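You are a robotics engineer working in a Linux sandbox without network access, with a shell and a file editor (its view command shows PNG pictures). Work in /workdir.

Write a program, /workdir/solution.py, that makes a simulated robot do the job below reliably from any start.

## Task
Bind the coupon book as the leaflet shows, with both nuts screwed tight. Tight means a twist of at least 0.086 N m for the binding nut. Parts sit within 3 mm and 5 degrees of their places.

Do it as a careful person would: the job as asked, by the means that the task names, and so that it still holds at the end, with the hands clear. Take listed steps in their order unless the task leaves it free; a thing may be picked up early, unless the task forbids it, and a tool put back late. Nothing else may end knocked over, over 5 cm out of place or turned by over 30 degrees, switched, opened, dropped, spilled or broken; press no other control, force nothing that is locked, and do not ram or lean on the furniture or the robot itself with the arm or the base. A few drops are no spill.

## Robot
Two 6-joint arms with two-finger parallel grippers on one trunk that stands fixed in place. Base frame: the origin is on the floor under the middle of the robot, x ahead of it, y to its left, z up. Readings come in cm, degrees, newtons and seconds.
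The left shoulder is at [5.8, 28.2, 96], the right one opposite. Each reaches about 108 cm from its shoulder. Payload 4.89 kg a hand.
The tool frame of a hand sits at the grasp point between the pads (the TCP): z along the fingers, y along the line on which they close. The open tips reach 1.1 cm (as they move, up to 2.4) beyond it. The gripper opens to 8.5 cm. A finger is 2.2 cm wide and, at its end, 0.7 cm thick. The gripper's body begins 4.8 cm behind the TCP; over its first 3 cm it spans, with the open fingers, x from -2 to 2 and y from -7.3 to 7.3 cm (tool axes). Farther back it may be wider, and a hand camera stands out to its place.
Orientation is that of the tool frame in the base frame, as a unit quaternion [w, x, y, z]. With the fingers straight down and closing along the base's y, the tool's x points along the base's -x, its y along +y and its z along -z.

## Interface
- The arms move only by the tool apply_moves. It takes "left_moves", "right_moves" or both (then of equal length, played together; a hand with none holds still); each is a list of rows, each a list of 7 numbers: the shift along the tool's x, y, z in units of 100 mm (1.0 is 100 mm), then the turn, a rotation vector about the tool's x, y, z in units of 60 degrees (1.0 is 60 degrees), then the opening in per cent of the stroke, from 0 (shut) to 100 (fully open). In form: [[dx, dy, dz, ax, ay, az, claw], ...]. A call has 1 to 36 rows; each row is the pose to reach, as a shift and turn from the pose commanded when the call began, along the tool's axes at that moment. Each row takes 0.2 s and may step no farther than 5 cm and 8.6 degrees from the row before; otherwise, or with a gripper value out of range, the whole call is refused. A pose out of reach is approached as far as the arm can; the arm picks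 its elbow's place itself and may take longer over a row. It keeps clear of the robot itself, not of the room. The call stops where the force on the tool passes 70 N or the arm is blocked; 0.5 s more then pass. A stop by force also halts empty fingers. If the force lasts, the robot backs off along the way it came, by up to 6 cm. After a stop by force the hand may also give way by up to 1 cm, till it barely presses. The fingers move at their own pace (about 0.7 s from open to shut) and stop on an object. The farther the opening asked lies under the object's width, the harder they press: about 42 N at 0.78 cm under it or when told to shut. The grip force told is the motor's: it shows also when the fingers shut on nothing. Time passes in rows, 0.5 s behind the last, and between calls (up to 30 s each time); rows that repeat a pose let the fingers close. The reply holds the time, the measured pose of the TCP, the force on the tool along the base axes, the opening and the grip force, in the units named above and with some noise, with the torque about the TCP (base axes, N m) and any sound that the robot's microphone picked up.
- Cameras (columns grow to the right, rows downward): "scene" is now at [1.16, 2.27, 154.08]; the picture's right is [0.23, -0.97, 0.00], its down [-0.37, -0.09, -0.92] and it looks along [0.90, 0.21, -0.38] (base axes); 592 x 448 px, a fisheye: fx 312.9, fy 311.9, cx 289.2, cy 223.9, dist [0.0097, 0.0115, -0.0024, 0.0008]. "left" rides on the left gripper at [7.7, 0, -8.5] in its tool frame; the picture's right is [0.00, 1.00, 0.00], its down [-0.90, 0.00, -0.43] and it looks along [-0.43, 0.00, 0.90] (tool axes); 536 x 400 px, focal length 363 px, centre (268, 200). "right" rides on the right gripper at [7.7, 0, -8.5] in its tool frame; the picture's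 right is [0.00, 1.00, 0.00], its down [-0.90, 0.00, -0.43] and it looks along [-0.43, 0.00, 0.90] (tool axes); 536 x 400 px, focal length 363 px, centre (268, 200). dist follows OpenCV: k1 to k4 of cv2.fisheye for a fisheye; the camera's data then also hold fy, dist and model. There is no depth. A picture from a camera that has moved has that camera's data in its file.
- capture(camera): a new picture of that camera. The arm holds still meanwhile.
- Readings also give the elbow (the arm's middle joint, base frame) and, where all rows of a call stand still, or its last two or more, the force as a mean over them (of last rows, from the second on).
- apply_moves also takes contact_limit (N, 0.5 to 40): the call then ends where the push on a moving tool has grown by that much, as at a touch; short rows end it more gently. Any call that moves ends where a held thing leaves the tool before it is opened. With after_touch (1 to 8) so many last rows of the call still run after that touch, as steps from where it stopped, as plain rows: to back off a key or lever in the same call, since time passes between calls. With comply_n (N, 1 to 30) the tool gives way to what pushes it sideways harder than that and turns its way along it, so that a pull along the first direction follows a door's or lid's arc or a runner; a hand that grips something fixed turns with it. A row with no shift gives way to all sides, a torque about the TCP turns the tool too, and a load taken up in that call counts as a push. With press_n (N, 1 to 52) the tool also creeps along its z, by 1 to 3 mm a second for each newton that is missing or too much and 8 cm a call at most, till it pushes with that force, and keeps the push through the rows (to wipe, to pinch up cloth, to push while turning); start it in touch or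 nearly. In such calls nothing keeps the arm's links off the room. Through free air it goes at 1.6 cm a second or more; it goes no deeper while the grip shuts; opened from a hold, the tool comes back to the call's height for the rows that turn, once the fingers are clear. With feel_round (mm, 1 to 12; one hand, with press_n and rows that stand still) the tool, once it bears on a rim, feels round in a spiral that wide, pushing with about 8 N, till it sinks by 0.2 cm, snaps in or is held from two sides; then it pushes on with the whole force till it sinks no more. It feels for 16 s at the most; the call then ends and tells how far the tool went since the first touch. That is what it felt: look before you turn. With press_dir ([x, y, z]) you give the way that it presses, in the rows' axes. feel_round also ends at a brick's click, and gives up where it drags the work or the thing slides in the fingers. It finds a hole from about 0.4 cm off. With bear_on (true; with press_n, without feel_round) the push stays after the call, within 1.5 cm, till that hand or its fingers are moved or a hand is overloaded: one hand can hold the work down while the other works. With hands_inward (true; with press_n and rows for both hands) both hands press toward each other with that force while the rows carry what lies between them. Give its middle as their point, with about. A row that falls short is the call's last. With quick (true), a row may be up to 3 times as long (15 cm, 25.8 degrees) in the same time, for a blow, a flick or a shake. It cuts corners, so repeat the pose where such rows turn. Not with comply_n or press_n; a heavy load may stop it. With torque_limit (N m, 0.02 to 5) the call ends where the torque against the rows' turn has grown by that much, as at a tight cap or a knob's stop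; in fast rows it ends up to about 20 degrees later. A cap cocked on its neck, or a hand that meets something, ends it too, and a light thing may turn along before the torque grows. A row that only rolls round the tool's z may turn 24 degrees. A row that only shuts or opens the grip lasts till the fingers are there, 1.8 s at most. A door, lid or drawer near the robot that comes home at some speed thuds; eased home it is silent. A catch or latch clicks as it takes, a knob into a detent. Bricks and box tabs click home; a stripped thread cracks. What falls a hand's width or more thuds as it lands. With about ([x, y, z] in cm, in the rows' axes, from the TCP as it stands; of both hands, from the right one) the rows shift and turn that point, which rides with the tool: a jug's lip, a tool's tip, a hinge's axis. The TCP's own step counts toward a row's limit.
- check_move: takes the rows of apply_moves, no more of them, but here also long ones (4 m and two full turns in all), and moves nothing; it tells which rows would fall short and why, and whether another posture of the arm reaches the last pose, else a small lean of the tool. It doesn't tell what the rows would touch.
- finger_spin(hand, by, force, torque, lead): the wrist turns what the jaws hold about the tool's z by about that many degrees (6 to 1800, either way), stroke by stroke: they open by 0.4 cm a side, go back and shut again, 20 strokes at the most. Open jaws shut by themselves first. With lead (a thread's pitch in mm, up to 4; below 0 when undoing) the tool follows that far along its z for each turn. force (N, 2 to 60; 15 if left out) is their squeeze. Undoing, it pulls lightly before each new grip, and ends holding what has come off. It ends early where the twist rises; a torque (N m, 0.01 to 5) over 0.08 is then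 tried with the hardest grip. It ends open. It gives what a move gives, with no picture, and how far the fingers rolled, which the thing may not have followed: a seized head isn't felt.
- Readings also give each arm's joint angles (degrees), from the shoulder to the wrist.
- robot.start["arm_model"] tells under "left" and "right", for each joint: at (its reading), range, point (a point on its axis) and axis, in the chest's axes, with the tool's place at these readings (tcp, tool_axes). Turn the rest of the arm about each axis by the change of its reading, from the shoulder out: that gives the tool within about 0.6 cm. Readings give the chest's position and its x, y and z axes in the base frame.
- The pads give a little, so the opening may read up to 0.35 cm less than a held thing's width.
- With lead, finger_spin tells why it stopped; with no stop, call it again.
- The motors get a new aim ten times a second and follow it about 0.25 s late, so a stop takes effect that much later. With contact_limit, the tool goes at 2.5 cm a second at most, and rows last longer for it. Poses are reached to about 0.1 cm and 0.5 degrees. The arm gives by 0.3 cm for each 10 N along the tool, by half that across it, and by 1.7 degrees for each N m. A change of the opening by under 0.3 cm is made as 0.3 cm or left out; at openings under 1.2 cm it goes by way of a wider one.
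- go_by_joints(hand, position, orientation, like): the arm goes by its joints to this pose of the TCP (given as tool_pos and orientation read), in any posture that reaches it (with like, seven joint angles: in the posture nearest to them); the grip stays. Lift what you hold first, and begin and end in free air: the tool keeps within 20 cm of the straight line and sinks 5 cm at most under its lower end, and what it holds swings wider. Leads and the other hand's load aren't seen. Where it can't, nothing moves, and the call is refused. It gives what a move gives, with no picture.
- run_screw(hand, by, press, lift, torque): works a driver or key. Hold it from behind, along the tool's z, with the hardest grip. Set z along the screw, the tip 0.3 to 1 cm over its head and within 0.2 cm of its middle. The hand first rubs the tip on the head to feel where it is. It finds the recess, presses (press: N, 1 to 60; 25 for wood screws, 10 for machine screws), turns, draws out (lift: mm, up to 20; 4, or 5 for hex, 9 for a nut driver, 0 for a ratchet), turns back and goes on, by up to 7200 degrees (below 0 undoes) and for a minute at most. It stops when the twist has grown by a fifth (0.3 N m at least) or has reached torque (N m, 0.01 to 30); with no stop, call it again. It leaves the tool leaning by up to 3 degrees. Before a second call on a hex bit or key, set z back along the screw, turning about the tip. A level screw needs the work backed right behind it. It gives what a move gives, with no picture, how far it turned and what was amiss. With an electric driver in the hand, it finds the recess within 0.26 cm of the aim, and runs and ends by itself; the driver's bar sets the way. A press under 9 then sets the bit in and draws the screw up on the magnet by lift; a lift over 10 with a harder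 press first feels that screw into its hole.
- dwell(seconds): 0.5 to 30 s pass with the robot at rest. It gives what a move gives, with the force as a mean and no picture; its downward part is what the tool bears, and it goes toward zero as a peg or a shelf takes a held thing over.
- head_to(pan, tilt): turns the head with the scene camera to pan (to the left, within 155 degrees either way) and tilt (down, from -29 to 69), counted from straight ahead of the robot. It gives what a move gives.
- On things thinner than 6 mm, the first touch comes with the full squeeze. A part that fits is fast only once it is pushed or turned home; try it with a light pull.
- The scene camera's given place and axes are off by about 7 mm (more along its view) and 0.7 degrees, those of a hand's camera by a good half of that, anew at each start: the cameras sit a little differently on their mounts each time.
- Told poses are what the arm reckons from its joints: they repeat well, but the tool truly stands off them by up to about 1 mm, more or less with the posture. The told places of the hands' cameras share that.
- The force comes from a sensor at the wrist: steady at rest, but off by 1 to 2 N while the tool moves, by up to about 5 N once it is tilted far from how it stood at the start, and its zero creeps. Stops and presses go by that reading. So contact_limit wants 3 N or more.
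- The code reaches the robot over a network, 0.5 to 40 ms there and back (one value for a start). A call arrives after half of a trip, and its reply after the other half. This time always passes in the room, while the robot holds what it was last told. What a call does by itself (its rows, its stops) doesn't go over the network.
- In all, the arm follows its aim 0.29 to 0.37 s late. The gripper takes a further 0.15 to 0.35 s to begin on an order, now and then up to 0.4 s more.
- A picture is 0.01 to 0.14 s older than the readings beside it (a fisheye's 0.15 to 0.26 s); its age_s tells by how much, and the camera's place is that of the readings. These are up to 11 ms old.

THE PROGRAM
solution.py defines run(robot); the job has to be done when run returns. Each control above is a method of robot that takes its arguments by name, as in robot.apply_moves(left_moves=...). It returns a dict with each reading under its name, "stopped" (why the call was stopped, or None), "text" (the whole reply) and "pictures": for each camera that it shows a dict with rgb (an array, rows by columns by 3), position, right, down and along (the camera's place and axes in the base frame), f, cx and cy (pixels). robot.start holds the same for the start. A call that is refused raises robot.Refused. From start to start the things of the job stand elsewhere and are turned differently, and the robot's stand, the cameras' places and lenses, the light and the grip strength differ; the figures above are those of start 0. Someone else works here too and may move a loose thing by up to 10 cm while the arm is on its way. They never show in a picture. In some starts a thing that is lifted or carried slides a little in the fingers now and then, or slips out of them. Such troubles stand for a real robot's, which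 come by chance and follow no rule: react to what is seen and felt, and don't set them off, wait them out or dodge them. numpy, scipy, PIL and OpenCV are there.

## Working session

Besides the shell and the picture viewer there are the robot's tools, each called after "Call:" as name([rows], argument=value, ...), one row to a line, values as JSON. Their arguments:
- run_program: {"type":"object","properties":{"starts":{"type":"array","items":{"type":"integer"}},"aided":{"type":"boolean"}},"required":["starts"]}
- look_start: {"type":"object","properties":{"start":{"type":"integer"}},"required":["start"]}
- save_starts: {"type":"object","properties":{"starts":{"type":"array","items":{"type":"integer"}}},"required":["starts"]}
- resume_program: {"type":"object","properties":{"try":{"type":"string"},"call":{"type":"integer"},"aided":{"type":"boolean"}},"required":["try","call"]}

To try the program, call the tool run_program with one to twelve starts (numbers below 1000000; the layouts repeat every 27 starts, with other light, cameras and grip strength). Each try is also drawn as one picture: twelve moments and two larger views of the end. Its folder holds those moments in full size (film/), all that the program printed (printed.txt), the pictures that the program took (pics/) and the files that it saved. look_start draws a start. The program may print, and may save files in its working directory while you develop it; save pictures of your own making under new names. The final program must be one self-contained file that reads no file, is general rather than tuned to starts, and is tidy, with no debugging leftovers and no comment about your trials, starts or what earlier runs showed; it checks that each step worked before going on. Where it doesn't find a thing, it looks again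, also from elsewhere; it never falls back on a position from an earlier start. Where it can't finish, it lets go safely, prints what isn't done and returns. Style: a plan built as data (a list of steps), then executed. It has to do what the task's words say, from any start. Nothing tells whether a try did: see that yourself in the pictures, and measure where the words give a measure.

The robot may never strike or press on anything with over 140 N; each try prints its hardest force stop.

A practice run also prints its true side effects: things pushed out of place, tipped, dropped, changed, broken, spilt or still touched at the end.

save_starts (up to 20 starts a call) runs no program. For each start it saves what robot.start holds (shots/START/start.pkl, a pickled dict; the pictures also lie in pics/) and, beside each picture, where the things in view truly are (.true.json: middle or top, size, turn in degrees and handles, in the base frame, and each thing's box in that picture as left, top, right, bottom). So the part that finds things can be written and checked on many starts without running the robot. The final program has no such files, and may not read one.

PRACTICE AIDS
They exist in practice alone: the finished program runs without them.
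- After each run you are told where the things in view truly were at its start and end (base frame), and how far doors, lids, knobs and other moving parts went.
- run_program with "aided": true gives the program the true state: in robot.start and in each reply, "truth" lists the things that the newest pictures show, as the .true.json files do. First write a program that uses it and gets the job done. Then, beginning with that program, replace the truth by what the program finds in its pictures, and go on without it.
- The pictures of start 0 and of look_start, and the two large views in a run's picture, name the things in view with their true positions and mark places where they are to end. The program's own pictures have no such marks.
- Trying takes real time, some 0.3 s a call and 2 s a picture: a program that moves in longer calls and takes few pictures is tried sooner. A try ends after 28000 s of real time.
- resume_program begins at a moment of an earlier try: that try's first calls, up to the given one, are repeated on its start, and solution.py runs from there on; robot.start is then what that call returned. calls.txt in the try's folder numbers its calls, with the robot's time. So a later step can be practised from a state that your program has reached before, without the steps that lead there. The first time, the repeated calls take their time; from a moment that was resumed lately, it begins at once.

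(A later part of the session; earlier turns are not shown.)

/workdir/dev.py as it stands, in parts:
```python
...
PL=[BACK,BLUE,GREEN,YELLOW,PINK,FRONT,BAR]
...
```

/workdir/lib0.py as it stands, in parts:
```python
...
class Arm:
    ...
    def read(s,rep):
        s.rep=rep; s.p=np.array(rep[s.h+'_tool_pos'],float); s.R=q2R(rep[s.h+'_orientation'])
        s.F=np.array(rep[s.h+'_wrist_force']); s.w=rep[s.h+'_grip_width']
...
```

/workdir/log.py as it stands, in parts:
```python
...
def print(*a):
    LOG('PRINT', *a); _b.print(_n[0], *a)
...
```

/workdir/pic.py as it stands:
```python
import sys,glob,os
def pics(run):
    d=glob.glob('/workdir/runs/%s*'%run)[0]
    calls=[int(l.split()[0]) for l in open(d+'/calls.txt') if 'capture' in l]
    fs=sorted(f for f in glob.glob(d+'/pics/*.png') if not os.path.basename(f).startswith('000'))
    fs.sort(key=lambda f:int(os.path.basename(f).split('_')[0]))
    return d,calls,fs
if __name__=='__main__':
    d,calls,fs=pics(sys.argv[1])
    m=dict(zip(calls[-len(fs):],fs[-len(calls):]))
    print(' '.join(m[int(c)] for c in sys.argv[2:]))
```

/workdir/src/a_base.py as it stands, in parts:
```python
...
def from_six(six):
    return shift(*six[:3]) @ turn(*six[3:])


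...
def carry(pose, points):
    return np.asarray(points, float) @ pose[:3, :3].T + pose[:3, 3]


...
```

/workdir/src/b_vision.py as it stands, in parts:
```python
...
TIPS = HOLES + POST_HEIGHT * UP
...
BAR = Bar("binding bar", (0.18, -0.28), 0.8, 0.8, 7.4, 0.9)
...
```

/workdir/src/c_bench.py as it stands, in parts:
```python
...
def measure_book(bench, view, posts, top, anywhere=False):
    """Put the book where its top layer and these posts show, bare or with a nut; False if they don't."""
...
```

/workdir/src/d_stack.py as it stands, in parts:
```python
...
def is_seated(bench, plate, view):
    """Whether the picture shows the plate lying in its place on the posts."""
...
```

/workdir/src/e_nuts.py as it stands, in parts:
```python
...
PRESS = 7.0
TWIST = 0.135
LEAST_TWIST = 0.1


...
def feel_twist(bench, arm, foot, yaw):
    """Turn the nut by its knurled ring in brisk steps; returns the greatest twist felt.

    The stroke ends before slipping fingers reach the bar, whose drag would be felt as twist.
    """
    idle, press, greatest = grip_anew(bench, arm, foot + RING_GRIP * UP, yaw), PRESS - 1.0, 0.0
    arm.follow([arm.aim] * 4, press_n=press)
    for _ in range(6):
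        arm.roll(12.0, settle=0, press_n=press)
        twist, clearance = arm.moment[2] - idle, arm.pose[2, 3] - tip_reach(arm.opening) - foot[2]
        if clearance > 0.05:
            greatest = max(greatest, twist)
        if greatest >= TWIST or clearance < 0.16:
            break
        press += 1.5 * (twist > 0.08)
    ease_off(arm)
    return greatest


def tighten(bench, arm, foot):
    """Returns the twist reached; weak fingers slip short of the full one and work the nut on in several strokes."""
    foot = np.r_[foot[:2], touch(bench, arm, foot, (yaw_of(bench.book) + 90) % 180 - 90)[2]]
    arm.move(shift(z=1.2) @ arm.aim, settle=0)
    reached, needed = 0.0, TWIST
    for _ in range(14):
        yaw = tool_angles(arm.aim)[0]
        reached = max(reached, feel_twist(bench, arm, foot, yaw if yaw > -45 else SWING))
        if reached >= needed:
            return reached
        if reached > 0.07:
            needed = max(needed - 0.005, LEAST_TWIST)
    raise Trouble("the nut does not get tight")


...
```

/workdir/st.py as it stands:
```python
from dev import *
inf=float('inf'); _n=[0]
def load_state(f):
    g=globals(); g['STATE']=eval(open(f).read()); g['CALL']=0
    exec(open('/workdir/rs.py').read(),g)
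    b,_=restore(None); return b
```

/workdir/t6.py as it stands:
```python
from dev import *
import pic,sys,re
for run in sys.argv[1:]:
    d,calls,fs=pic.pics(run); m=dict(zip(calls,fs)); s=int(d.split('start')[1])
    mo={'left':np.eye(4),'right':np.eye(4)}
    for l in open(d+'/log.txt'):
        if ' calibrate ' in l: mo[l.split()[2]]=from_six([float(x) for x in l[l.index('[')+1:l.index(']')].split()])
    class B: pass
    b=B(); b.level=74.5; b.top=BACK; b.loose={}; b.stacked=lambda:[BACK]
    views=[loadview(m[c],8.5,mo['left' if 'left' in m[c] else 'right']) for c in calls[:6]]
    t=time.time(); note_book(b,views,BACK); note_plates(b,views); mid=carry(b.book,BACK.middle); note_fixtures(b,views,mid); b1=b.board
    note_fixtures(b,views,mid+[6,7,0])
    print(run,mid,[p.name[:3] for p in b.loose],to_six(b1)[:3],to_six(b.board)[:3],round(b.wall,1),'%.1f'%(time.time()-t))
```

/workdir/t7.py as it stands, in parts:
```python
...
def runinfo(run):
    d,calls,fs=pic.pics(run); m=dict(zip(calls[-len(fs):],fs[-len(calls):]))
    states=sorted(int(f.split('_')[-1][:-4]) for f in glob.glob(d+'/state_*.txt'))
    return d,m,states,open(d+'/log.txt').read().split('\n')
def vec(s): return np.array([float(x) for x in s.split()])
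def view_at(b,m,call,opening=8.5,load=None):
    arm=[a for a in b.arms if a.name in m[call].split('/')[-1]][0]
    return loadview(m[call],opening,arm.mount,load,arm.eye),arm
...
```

```bash
cd /workdir && python3 - <<'EOF'
def sub(f,a,b,n=1):
    s=open(f).read(); assert s.count(a)>=1,(f,a); open(f,'w').write(s.replace(a,b) if n==0 else s.replace(a,b,n))
E='src/e_nuts.py'
sub(E,'''TWIST = 0.135
LEAST_TWIST = 0.1
''','''TWIST = 0.165
LEAST_TWIST = 0.11
''')
sub(E,'PRESS - 1.0, 0.0','PRESS, 0.0')
sub(E,'max(needed - 0.005, LEAST_TWIST)','max(needed - 0.01, LEAST_TWIST)')
EOF
python3 t6.py $(ls runs | grep "^025\|^022"); cat > t10.py <<'EOF'
from t7 import *
for run in sys.argv[1:]:
    d,m,states,log=runinfo(run); out=[]
    for l in log:
        r=re.match(r'(\d+) is_seated (.*) (True|False) \[(.*)\]',l)
        if not r: continue
        call=int(r[1]); b=load_state(d+'/state_%d.txt'%max(states[1],max(s for s in states if s<call)))
        v,arm=view_at(b,m,call); plate=[p for p in PL if p.name==r[2]][0]; b.book=from_six(vec(r[4]))
        got=bool(is_seated(b,plate,v))
        if str(got)!=r[3]: out.append((call,r[2],got))
    b=load_state(d+'/state_%d.txt'%states[-1]); prev=None
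    for l in log:
        r=re.match(r'(\d+) measure_book (True|False) \[(.*)\] (.*)',l)
        if r and int(r[1])>states[7 if len(states)>7 else -1]:
            call=int(r[1]); b.book=from_six(vec(r[3])); b.tight=set(); b.capped=set()
            held=any(x.startswith('%d nut_slide'%call) for x in log)
            v,arm=view_at(b,m,call,1.8 if held else 8.5)
            if v.pose[2,3]>103: continue
            posts=(0,1)
            if held: posts=(int(np.argmin(np.linalg.norm(carry(b.book,TIPS)-v.pose[:3,3],axis=1))),)
            was=b.book; ok=measure_book(b,v,posts,BAR,not held)
            out.append((call,ok,r[2][0],b.capped,np.round((carry(b.book,TIPS)-carry(was,TIPS))[posts[0]],2).tolist()))
    print(run,out)
EOF
python3 t10.py $(ls runs | grep "^025") | cut -c1-700
```

```text
022_start54 [ 78.74 -14.93  74.65] ['blu', 'gre', 'yel', 'pin', 'fro', 'bin'] [ 79.   -14.62  74.52] [ 79.   -14.62  74.53] 99.9 9.6
022_start59 [88.74  0.   74.65] ['blu', 'gre', 'yel', 'pin', 'fro', 'bin'] [88.63  0.01 74.42] [88.63  0.01 74.42] 108.8 8.4
022_start60 [83.72  0.3  74.65] ['blu', 'gre', 'yel', 'pin', 'fro', 'bin'] [83.72  0.35 74.53] [83.72  0.35 74.53] 103.9 9.5
022_start61 [78.75 -4.89 74.65] ['blu', 'gre', 'yel', 'pin', 'fro', 'bin'] [78.82 -4.86 74.4 ] [78.82 -4.86 74.4 ] 98.9 9.9
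022_start69 [ 83.71 -14.88  74.65] ['blu', 'gre', 'yel', 'pin', 'fro', 'bin'] [ 83.73 -14.78  74.49] [ 83.73 -14.78  74.49] 103.5 8.5
022_start80 [88.73 -4.87 74.65] ['blu', 'gre', 'yel', 'pin', 'fro', 'bin'] [88.6  -4.85 74.47] [88.6  -4.85 74.47] 108.5 9.3
025_start104 [83.72 -4.92 74.65] ['blu', 'gre', 'yel', 'pin', 'fro', 'bin'] [83.69 -4.95 74.5 ] [83.69 -4.95 74.5 ] 104.9 9.7
025_start107 [88.68 -4.84 74.65] ['blu', 'gre', 'yel', 'pin', 'fro', 'bin'] [88.63 -4.83 74.42] [88.63 -4.83 74.42] 108.4 9.3
025_start81 [ 78.75 -14.84  74.65] ['blu', 'gre', 'yel', 'pin', 'fro', 'bin'] [ 78.7  -14.89  74.46] [ 77.18 -15.18  80.09] 99.7 9.0
025_start82 [ 78.7  -19.82  74.65] ['blu', 'gre', 'yel', 'pin', 'fro', 'bin'] [ 78.68 -19.83  74.42] [ 78.68 -19.83  74.42] 98.4 8.3
025_start84 [78.69 -4.96 74.65] ['blu', 'gre', 'yel', 'pin', 'fro', 'bin'] [78.74 -4.98 74.44] [78.74 -4.98 74.44] 97.6 9.2
025_start86 [88.73  0.21 74.65] ['blu', 'gre', 'yel', 'pin', 'fro', 'bin'] [88.67  0.33 74.41] [88.67  0.33 74.41] 109.0 8.2
025_start87 [83.85  0.21 74.65] ['blu', 'gre', 'yel', 'pin', 'fro', 'bin'] [83.85  0.21 74.49] [83.85  0.21 74.49] 103.8 9.1
025_start88 [78.74 -4.87 74.65] ['blu', 'gre', 'yel', 'pin', 'fro', 'bin'] [78.73 -4.88 74.41] [78.73 -4.87 74.41] 98.9 9.2
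025_start90 [ 88.66 -14.83  74.65] ['blu', 'gre', 'yel', 'pin', 'fro', 'bin'] [ 88.62 -14.85  74.36] [ 88.62 -14.85  74.36] 106.6 8.0
025_start91 [ 83.72 -14.98  74.65] ['blu', 'gre', 'yel', 'pin', 'fro', 'bin'] [ 83.69 -15.    74.44] [ 83.69 -15.    74.44] 102.2 9.2
025_start96 [ 83.72 -14.85  74.65] ['blu', 'gre', 'yel', 'pin', 'fro', 'bin'] [ 83.89 -14.62  74.55] [ 83.89 -14.62  74.55] 103.6 7.4
025_start97 [ 88.73 -14.9   74.65] ['blu', 'gre', 'yel', 'pin', 'fro', 'bin'] [ 88.69 -14.94  74.49] [ 88.69 -14.94  74.49] 107.5 7.4
025_start104 [(188, True, 'T', set(), [-0.02, 0.01, 0.05]), (291, True, 'T', {0}, [-0.02, 0.02, 0.11]), (330, True, 'T', set(), [-0.01, -0.03, 0.18]), (448, True, 'T', {0, 1}, [0.0, 0.01, 0.13])]
025_start107 [(201, True, 'T', set(), [-0.0, 0.0, 0.06]), (227, True, 'T', set(), [-0.01, 0.01, 0.02]), (242, True, 'T', set(), [0.01, -0.01, 0.04]), (322, True, 'T', {1}, [-0.01, -0.02, 0.09]), (330, True, 'T', {1}, [-0.01, -0.02, 0.05]), (340, True, 'T', {1}, [-0.01, -0.02, 0.07]), (355, True, 'T', set(), [0.01, 0.01, -0.02]), (436, True, 'T', {0, 1}, [-0.01, -0.0, 0.07]), (444, True, 'T', {0, 1}, [0.01, -0.01, 0.08]), (454, True, 'T', {0, 1}, [0.01, -0.02, 0.09])]
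025_start81 [(207, True, 'T', set(), [-0.01, -0.01, -0.16]), (221, True, 'T', {0}, [-0.0, 0.0, 0.02]), (313, True, 'F', {0}, [-0.04, -0.02, 0.02]), (317, True, 'F', {0}, [-0.0, -0.01, 0.04]), (333, True, 'F', {0}, [-0.01, -0.01, -0.01]), (338, True, 'F', {0}, [-0.04, -0.02, 0.02]), (342, True, 'F', {0}, [-0.02, 0.02, 0.04]), (358, True, 'F', {0}, [-0.03, 0.03, -0.03]), (363, True, 'F', {0}, [-0.04, -0.05, 0.02]), (367, True, 'F', {0}, [-0.03, 0.01, 0.04]), (383, True, 'F', {0}, [-0.01, -0.01, -0.03]), (388, True, 'F', {0}, [-0.04, -0.04, 0.02]), (392, True, 'F', {0}, [-0.03, 0.02, 0.04]), (408, True, 'F', {0}, [-0.04, 0.0, -0.04]), (413, True, 'F', {0}, [-0.04, -0.01, 0.02]), (417, True, 'F'
025_start82 [(227, True, 'T', set(), [0.0, 0.0, 0.01]), (327, True, 'T', {0}, [-0.02, -0.0, 0.02]), (348, True, 'T', set(), [-0.0, 0.01, -0.04]), (431, True, 'T', {0, 1}, [0.0, -0.0, 0.03])]
025_start84 [(179, 'binding bar', True), (200, True, 'T', set(), [-0.0, -0.01, -0.03]), (282, True, 'T', {0}, [-0.0, 0.01, 0.05]), (304, True, 'T', set(), [0.0, -0.01, 0.08]), (388, True, 'T', {0, 1}, [0.01, -0.01, 0.06])]
025_start86 [(177, True, 'T', set(), [0.0, -0.01, 0.01]), (187, True, 'T', set(), [-0.01, -0.0, 0.02]), (221, True, 'T', set(), [-0.01, 0.02, 0.02]), (306, True, 'T', {0}, [0.01, 0.01, 0.04]), (347, True, 'T', set(), [-0.0, 0.01, 0.01]), (426, True, 'T', {0, 1}, [-0.0, 0.01, 0.0]), (434, True, 'T', {0, 1}, [-0.0, 0.01, 0.02]), (444, True, 'T', {0, 1}, [-0.0, 0.01, 0.04])]
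025_start87 [(175, 'binding bar', True), (180, 'binding bar', True), (202, 'binding bar', True), (240, True, 'T', set(), [0.01, 0.03, 0.31]), (325, True, 'T', {0}, [0.02, 0.01, 0.07]), (366, True, 'T', set(), [-0.0, -0.04, 0.34]), (450, False, 'T', set(), [0.0, 0.0, 0.0])]
025_start88 [(329, True, 'T', set(), [-0.0, -0.04, -0.27]), (338, False, 'F', set(), [0.0, 0.0, 0.0]), (343, True, 'F', {0}, [-1.43, -2.68, 0.01]), (362, True, 'F', set(), [-3.34, -10.11, -0.27]), (366, True, 'F', {0}, [0.02, 0.0, 0.06]), (385, False, 'F', set(), [0.0, 0.0, 0.0]), (389, True, 'F', {0}, [0.01, 0.0, 0.09]), (408, False, 'F', set(), [0.0, 0.0, 0.0]), (412, True, 'F', {0}, [0.01, 0.02, 0.06]), (431, False, 'F', set(), [0.0, 0.0, 0.0]), (435, True, 'F', {0}, [0.0, 0.06, 0.06]), (454, False, 'F', set(), [0.0, 0.0, 0.0]), (458, True, 'F', {0}, [-0.0, 0.0, 0.07]), (477, False, 'F', set(), [0.0, 0.0, 0.0]), (481, True, 'F', {0}, [-0.03, -0.01, 0.0]), (498, False, 'F', set(), [0.0, 0.
025_start90 [(186, True, 'T', set(), [-0.02, -0.0, 0.05]), (263, True, 'T', {0}, [-0.01, 0.02, 0.04]), (285, True, 'T', {0}, [0.0, 0.01, 0.03]), (322, True, 'T', set(), [0.01, 0.0, 0.05]), (405, True, 'T', {0, 1}, [0.01, -0.01, 0.04]), (413, True, 'T', {0, 1}, [-0.0, -0.01, 0.02]), (425, True, 'T', {0, 1}, [0.0, -0.01, 0.04])]
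025_start91 [(184, True, 'T', set(), [0.01, 0.01, -0.06]), (264, True, 'T', {0}, [-0.0, 0.01, 0.03]), (286, True, 'T', {0}, [0.0, -0.0, 0.04]), (305, True, 'T', set(), [0.01, -0.01, 0.05]), (385, True, 'T', {0, 1}, [0.0, -0.01, 0.05])]
025_start96 [(203, True, 'T', set(), [0.0, 0.0, 0.05]), (383, True, 'T', {0}, [0.0, 0.03, 0.05]), (449, True, 'T', {0}, [0.01, 0.02, 0.07]), (470, True, 'T', set(), [0.0, 0.0, 0.12]), (602, True, 'T', {0, 1}, [0.0, -0.0, 0.04]), (610, True, 'T', {0, 1}, [-0.0, -0.0, 0.07]), (620, True, 'T', {0, 1}, [-0.0, -0.01, 0.07])]
025_start97 [(194, True, 'T', set(), [-0.03, -0.01, 0.11]), (275, True, 'T', {0}, [0.0, 0.02, 0.11]), (334, True, 'T', set(), [0.01, -0.0, 0.15]), (417, True, 'T', {0, 1}, [-0.01, 0.01, 0.14])]
```

```bash
cd /workdir; ls; wc -l src/*.py log.py; cat build.sh
```

```text
__pycache__
build.sh
cal4.npy
cam.py
colstat.py
dev.py
dims.py
kin.py
lg.sh
lib0.py
log.py
mont.py
pic.py
pics
rb.py
resume.sh
rs.py
runs
shots
solution.py
src
st.py
start0
t1.py
t10.py
t2.py
t3.py
t4.py
t5.py
t6.py
t7.py
t8.py
t9.py
tab.py
v
x1.py
x2.py
x3.py
x4.py
x5.py
x6.py
x7.py
x8.py
x9.py
  242 src/a_base.py
  455 src/b_vision.py
  355 src/c_bench.py
  246 src/d_stack.py
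  338 src/e_nuts.py
   55 src/z_plan.py
   80 log.py
 1771 total
#!/bin/bash
cd /workdir; cat src/*.py "$@" > solution.py; python3 -m py_compile solution.py
```

```bash
cd /workdir; cat src/a_base.py src/z_plan.py
```

```text
"""Bind the coupon book: stack the leaves on the posts, add the bar, screw both nuts tight.

Lengths are in cm, angles in degrees, poses are 4 x 4 matrices in the base frame.
"""
from contextlib import suppress
from dataclasses import dataclass
from itertools import combinations, product

import cv2
import numpy as np
from scipy.ndimage import map_coordinates
from scipy.optimize import least_squares
from scipy.spatial import ConvexHull
from scipy.spatial.transform import Rotation


class Trouble(Exception):
    """A step did not work out."""


# ---------------------------------------------------------------- geometry

UP = np.array([0.0, 0.0, 1.0])


def shift(x=0.0, y=0.0, z=0.0):
    pose = np.eye(4)
    pose[:3, 3] = x, y, z
    return pose


def turn(x=0.0, y=0.0, z=0.0):
    pose = np.eye(4)
    pose[:3, :3] = Rotation.from_rotvec([x, y, z], degrees=True).as_matrix()
    return pose


def from_six(six):
    return shift(*six[:3]) @ turn(*six[3:])


def to_six(pose):
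    return np.r_[pose[:3, 3], Rotation.from_matrix(pose[:3, :3]).as_rotvec(degrees=True)]


def inverse(pose):
    return np.linalg.inv(pose)


def carry(pose, points):
    return np.asarray(points, float) @ pose[:3, :3].T + pose[:3, 3]


def placed(pose, position):
    """The same orientation at another position."""
    return shift(*(position - pose[:3, 3])) @ pose


def unit(vectors):
    return vectors / np.maximum(np.linalg.norm(vectors, axis=-1, keepdims=True), 1e-9)


def angle_between(a, b):
    return np.degrees(np.arccos(np.clip(unit(a) @ unit(b), -1, 1)))


def swing(a, b):
    """The least turn that takes direction a to direction b."""
    return turn(*unit(np.cross(a, b)) * angle_between(a, b))


def yaw_of(pose):
    return np.degrees(np.arctan2(pose[1, 0], pose[0, 0]))


def slope_of(pose):
    return angle_between(pose[:3, 2], UP)


def levelled(pose, z):
    return shift(pose[0, 3], pose[1, 3], z) @ turn(z=yaw_of(pose))


def box_points(xs, ys, zs):
    return np.array(list(product(xs, ys, zs)), float)


def circle(count):
    angles = np.arange(count) * 2 * np.pi / count
    return np.column_stack([np.cos(angles), np.sin(angles), 0 * angles])


# ---------------------------------------------------------------- the arms

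DOWN = turn(y=180)
STROKE = 8.55
FULL_STRETCH = 81.0
WRIST_LENGTH = 24.2
GIVE = 0.03


def tool_turn(yaw, tilt=0.0, roll=0.0):
    """Fingers down and the camera on the side opposite to yaw; tilt leans the wrist away from the camera."""
    return turn(z=yaw) @ turn(roll, tilt) @ DOWN


def tool_angles(pose):
    lean = swing(-UP, pose[:3, 2])
    yaw = yaw_of(inverse(lean) @ pose @ DOWN)
    roll, tilt = to_six(turn(z=-yaw) @ lean @ turn(z=yaw))[3:5]
    return np.array([yaw, tilt, roll])


def tip_reach(opening):
    """How far the finger tips stand out beyond the TCP: they swing on links of 5.7 cm."""
    sine = 0.643 - (8.5 - opening) / 11.4
    return 1.13 + 5.7 * (np.sqrt(1 - sine ** 2) - 0.766)


def finger_points(opening):
    """Points on the finger whose pad lies on the +y side of the tool."""
    pad, tip = opening / 2, tip_reach(opening)
    across = np.linspace(-1.1, 1.1, 5)
    return np.vstack([box_points(across, (pad, pad + 0.7), (tip, tip - 0.6, tip - 1.2)),
                      box_points(across, (pad, pad + 1.3), (tip - 1.8, tip - 2.7)),
                      box_points((-1.5, 1.5), (pad, pad + 2.2), (tip - 3.7,)),
                      box_points((-2.0, 2.0), (pad, pad + 3.1), (-4.8,))])


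def hand_points(opening):
    finger = finger_points(opening)
    body = box_points((-3.8, 0, 3.8), (-6.0, 0, 6.0), (-7.8, -14.0))
    camera = box_points((6.0, 10.0), (-2.5, 2.5), (-7.3, -11.0))
    return np.vstack([finger, finger * [1, -1, 1], body, camera])


class Arm:
    """One arm, moved by poses in the base frame."""

    def __init__(self, robot, name):
        self.robot, self.name = robot, name
        self.side = 1 if name == "left" else -1
        self.shoulder = np.add(robot.start["arm_model"][name]["point"][0], robot.start["chest position"])
        self.note(robot.start)
        self.aim = self.pose
        self.asked = STROKE
        self.eye = inverse(self.pose) @ told_pose(robot.start["pictures"][name])
        self.mount, self.calibrated = np.eye(4), False
        self.load = None

    def note(self, reply):
        w, x, y, z = reply[self.name + "_orientation"]
        self.pose = shift(*reply[self.name + "_tool_pos"])
        self.pose[:3, :3] = Rotation.from_quat([x, y, z, w]).as_matrix()
        self.opening = reply[self.name + "_grip_width"]
        self.squeeze = reply[self.name + "_grasp_force"]
        self.force = np.array(reply[self.name + "_wrist_force"])
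        self.moment = np.array(reply[self.name + "_moment"])
        self.reply = reply

    def stretch(self, pose):
        """The span of upper arm and forearm that a tool pose needs."""
        wrist = pose[:3, 3] - WRIST_LENGTH * pose[:3, 2] - self.shoulder
        heading = np.arctan2(wrist[1], wrist[0]) + self.side * np.arcsin(13.3 / np.hypot(*wrist[:2]))
        across = np.array([-np.sin(heading), np.cos(heading), 0.0])
        span = wrist - 10.0 * unit(np.cross(pose[:3, 2], across))
        return np.linalg.norm(span - across * (span @ across))

    def reaches(self, pose, spare=0.0):
        return self.stretch(pose) <= FULL_STRETCH - spare and abs(tool_angles(pose)[0]) < 136

    def drawn_in(self, pose):
        """The pose itself, or the nearest one toward the shoulder that the arm can reach."""
        while self.stretch(pose) > FULL_STRETCH + 0.4:
            pose = shift(*0.3 * unit((self.shoulder - pose[:3, 3]) * [1, 1, 0])) @ pose
        return pose

    def follow(self, poses, **options):
        """Run through poses in one call; True if something stopped the hand."""
        claw = float(np.clip(100 * self.asked / STROKE, 0, 100))
        rows = [(to_six(inverse(self.aim) @ pose) / [10, 10, 10, 60, 60, 60]).tolist() + [claw]
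                for pose in poses]
        try:
            self.note(self.robot.apply_moves(**{self.name + "_moves": rows}, **options))
        except self.robot.Refused as refusal:
            self.aim = self.pose
            raise Trouble(f"a move was refused: {refusal}") from refusal
        stopped = self.reply["stopped"] is not None
        off = to_six(inverse(poses[-1]) @ self.pose)
        unloaded = np.linalg.norm(self.force) < 3
        if options.get("press_n") and not stopped:
            self.aim = self.pose @ shift(z=GIVE * options["press_n"])
        elif stopped or np.linalg.norm(off[:3]) > (0.2 if unloaded else 1.0):
            self.aim = self.pose
        else:
            self.aim = poses[-1] @ from_six(off * 0.3 * unloaded)
        return stopped

    def line(self, start, goal, step):
        angles = tool_angles(start)
        way, turning = goal[:3, 3] - start[:3, 3], tool_angles(goal) - angles
        count = int(max(np.linalg.norm(way) / step, np.abs(turning).sum() / 7.5)) + 1
        return [self.drawn_in(shift(*start[:3, 3] + way * t) @ tool_turn(*angles + turning * t))
                for t in np.arange(1, count + 1) / count]

    def move(self, *goals, step=3.0, settle=2, **options):
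        """Go along straight lines through the goals; True if something stopped the hand."""
        poses = []
        for goal in goals:
            start = poses[-1] if poses else self.aim
            if goal is goals[-1] or not np.allclose(goal, start, atol=0.01):
                poses += self.line(start, goal, step)
        poses += poses[-1:] * settle
        for first in range(0, len(poses), 22):
            if self.follow(poses[first:first + 22], **options):
                return True
        return False

    def feel(self, goal, force=4.0, step=0.4):
        """Go gently to the goal; True if the hand touched something on the way."""
        return self.move(goal, step=step, contact_limit=force)

    def roll(self, by, step=20.0, settle=2, **options):
        """Turn about the fingers' axis, clockwise from behind; True if something stopped the hand."""
        angles = np.linspace(0, by, int(abs(by) / step) + 2)[1:].tolist() + [by] * settle
        return self.follow([self.aim @ turn(z=angle) for angle in angles], **options)

    def set_fingers(self, opening):
        self.asked = min(opening, STROKE)
        self.follow([self.aim] * 4)

    def holds(self):
        return self.opening > max(self.asked + 0.2, 1.0) and self.squeeze > 5

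    def aimed(self, orientation, point, seen_at):
        """The tool pose with this orientation whose camera has the point at seen_at (right, down, along)."""
        orientation = placed(orientation, np.zeros(3))
        return placed(orientation, point - carry(orientation @ self.eye @ self.mount, seen_at))

    def look(self):
        picture = self.robot.capture(camera=self.name)["pictures"][self.name]
        return View(picture, self.mount, self.pose, self.opening, self.load)


# ---------------------------------------------------------------- the plan

@dataclass
class Step:
    what: str
    action: object
    arguments: tuple = ()
    tries: int = 8


PLAN = [Step("find the parts", survey, tries=3),
        *[Step(f"put the {plate.name} on the posts", stack_plate, (plate,)) for plate in LAYERS[1:]],
        Step("screw the first nut tight", bind_post),
        Step("screw the second nut tight", bind_post),
        Step("leave the book where it lay", bring_home, tries=2)]


def make_safe(bench):
    """Put back what the working hand holds, or else set it down where it is, and lift the hand clear."""
    arm = bench.active
    with suppress(Trouble):
        if arm.load:
            thing = arm.load[0]
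            bench.go(arm, bench.raised(arm, arm.aim), step=1.0)
            set_down(bench, arm, bench.loose[thing] if thing in bench.loose else thing.pose)
    with suppress(Trouble):
        if arm.load:
            arm.feel(shift(z=bench.level - arm.aim[2, 3]) @ arm.aim, force=3.0)
        let_go(bench, arm)


def carry_out(bench, step):
    """Try a step till it works; False if it never does."""
    for attempt in range(step.tries):
        bench.unsure = attempt > 0
        try:
            step.action(bench, *step.arguments)
            return True
        except Trouble as trouble:
            print(f"Trying to {step.what}: {trouble}.")
            make_safe(bench)
    return False


def run(robot):
    bench = Bench(robot)
    for number, step in enumerate(PLAN):
        if not carry_out(bench, step):
            print("Not done: " + "; ".join(left.what for left in PLAN[number:]) + ".")
            break
    for arm in bench.arms:
        with suppress(Trouble):
            bench.park(arm)
```

```bash
cd /workdir; ./build.sh log.py; wc -l solution.py; cat log.py
```

```text
1771 solution.py


# ---- development logging (not part of the final program)
import builtins as _b, pickle as _pk, time as _tm
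np.set_printoptions(precision=2, suppress=True, linewidth=170)
_log = []
_n = [0]
def LOG(*a):
    _log.append('%d ' % _n[0] + ' '.join(str(x) for x in a)); open('log.txt', 'a').write(_log[-1] + '\n')
def print(*a):
    LOG('PRINT', *a); _b.print(_n[0], *a)
class _Spy:
    def __init__(s, r): s.r = r; s.start = r.start; s.Refused = r.Refused
    def __getattr__(s, k):
        def f(**kw):
            _n[0] += 1
            rep = getattr(s.r, k)(**kw)
            if rep.get('stopped') or 'sound' in rep.get('text', '').lower() or 'heard' in rep.get('text', '').lower() or k not in ('apply_moves', 'capture'):
                LOG('  reply', k, rep.get('time'), (rep.get('stopped') or '')[:110], [l for l in rep.get('text', '').split('\n') if not l.startswith(('left', 'right', 'time', 'chest', 'head', 'stopped'))])
            return rep
        return f
def _wrap(name, show):
    if name not in globals(): return
    g = globals()[name]
    def f(*a, **k):
        r = g(*a, **k)
        LOG(name, *show(r, *a, **k)); return r
    globals()[name] = f
_wrap('calibrate', lambda r, b, arm, p, pose: (arm.name, p.name, to_six(arm.mount)))
_wrap('touch', lambda r, b, arm, p, y: (p, r, arm.force))
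_wrap('survey', lambda r, b: ('level', round(b.level, 2), 'wall', b.wall, 'board', to_six(b.board), 'book', to_six(b.book), [(p.name, to_six(q)[[0,1,2,5]]) for p, q in b.loose.items()], [n.middle for n in b.nuts]))
_wrap('choose_grip', lambda r, b, p, *a: (p.name, None if r is None else (r.arm.name, r.style[1:], bool(r.grounded))))
_wrap('see_plate', lambda r, b, p, v: (p.name, r, to_six(b.loose[p])))
_wrap('see_load', lambda r, b, arm, v: (to_six(arm.load[1])[:3], to_six(arm.pose @ arm.load[1]), arm.opening, arm.squeeze, arm.force))
_wrap('measure_book', lambda r, b, v, *a, **k: (r, to_six(b.book), b.capped))
_wrap('is_seated', lambda r, b, p, v: (p.name, r, to_six(b.book)))
_wrap('posts_below', lambda r, b, v: (r,))
_wrap('see_nut', lambda r, b, arm, n, o: (r, arm.name, n.middle, n.pose[:3, 2]))
_wrap('fit_nut_', lambda r, *a: (r[1],))
_wrap('hole_seen', lambda r, o, p: (r, p[:3, 2]))
_wrap('nut_slide', lambda r, *a: (r,))
_wrap('straight_grip', lambda r, b, arm, n: (arm.name, None if r is None else (r[:3, 3], tool_angles(r))))
_wrap('righting_grip', lambda r, b, n: (r[0].name, r[1][:3, 3], tool_angles(r[1]), r[2]))
_wrap('close_on', lambda r, b, arm, t, *a: (arm.pose[:3, 3] - t[:3, 3], arm.opening, arm.squeeze, arm.force))
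_wrap('set_on_post', lambda r, b, arm, p: (arm.pose[:3, 3] - carry(b.book, TIPS[p]), arm.squeeze))
_wrap('grip_anew', lambda r, b, arm, t, y=0: (t, arm.pose[:3, 3], arm.opening, round(r, 3)))
_wrap('stir_down', lambda r, arm, g: (r, arm.pose[:3, 3] - g[:3, 3]))
_steps = []
_wrap('feel_twist', lambda r, b, arm, f, y: (round(y), round(r, 3), ' '.join(_steps), _steps.clear()))
_wrap('slide_book', lambda r, b, g: (to_six(g), to_six(b.book)))
_wrap('find_cap', lambda r, v, p: (None if r is None else r - p[:3, 3],))
_wrap('nut_height', lambda r, *a: (r,))
_wrap('choose_post', lambda r, b: (r[0], r[1].name))
_roll = Arm.roll
def _roll2(s, by, *a, **k):
    r = _roll(s, by, *a, **k)
    if k.get('press_n') and by > 30: LOG('  roll', by, r, s.pose[:3, 3], round(tool_angles(s.pose)[0]), s.force, s.moment[2])
    if k.get('press_n') and by < 30: _steps.append('%.2f/%.2f/%d/%.0f' % (s.moment[2], s.pose[2, 3] - tip_reach(s.opening) - 76.82, s.opening * 100 - 100, s.force[2]))
    return r
Arm.roll = _roll2
for _s in PLAN: _s.action = globals()[_s.action.__name__]
def _enc(o):
    if isinstance(o, Plate): return ('G', [k for k, v in globals().items() if v is o and k.isupper()][0])
    if isinstance(o, Arm): return ('A', o.name)
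    if isinstance(o, (Roof, Nut)): return ('O', type(o).__name__, _enc(o.__dict__))
    if isinstance(o, np.ndarray): return ('N', o.tolist())
    if isinstance(o, dict): return ('D', [(_enc(k), _enc(v)) for k, v in o.items()])
    if isinstance(o, (list, tuple, set)): return (type(o).__name__, [_enc(x) for x in o])
    return ('V', o.item() if isinstance(o, np.generic) else o)
def _dump(b, step):
    arms = {a.name: _enc({k: v for k, v in a.__dict__.items() if k not in ('robot', 'reply')}) for a in b.arms}
    open('state_%d.txt' % _n[0], 'w').write(repr((PLAN.index(step), arms, _enc(b.__dict__))))
    LOG('STEP', step.what, b.active.reply.get('time'))
_carry_out = carry_out
def carry_out(b, step):
    _dump(b, step); return _carry_out(b, step)
_run = run
def run(robot):
    _run(_Spy(robot))
    LOG('cpu', _tm.process_time())
```

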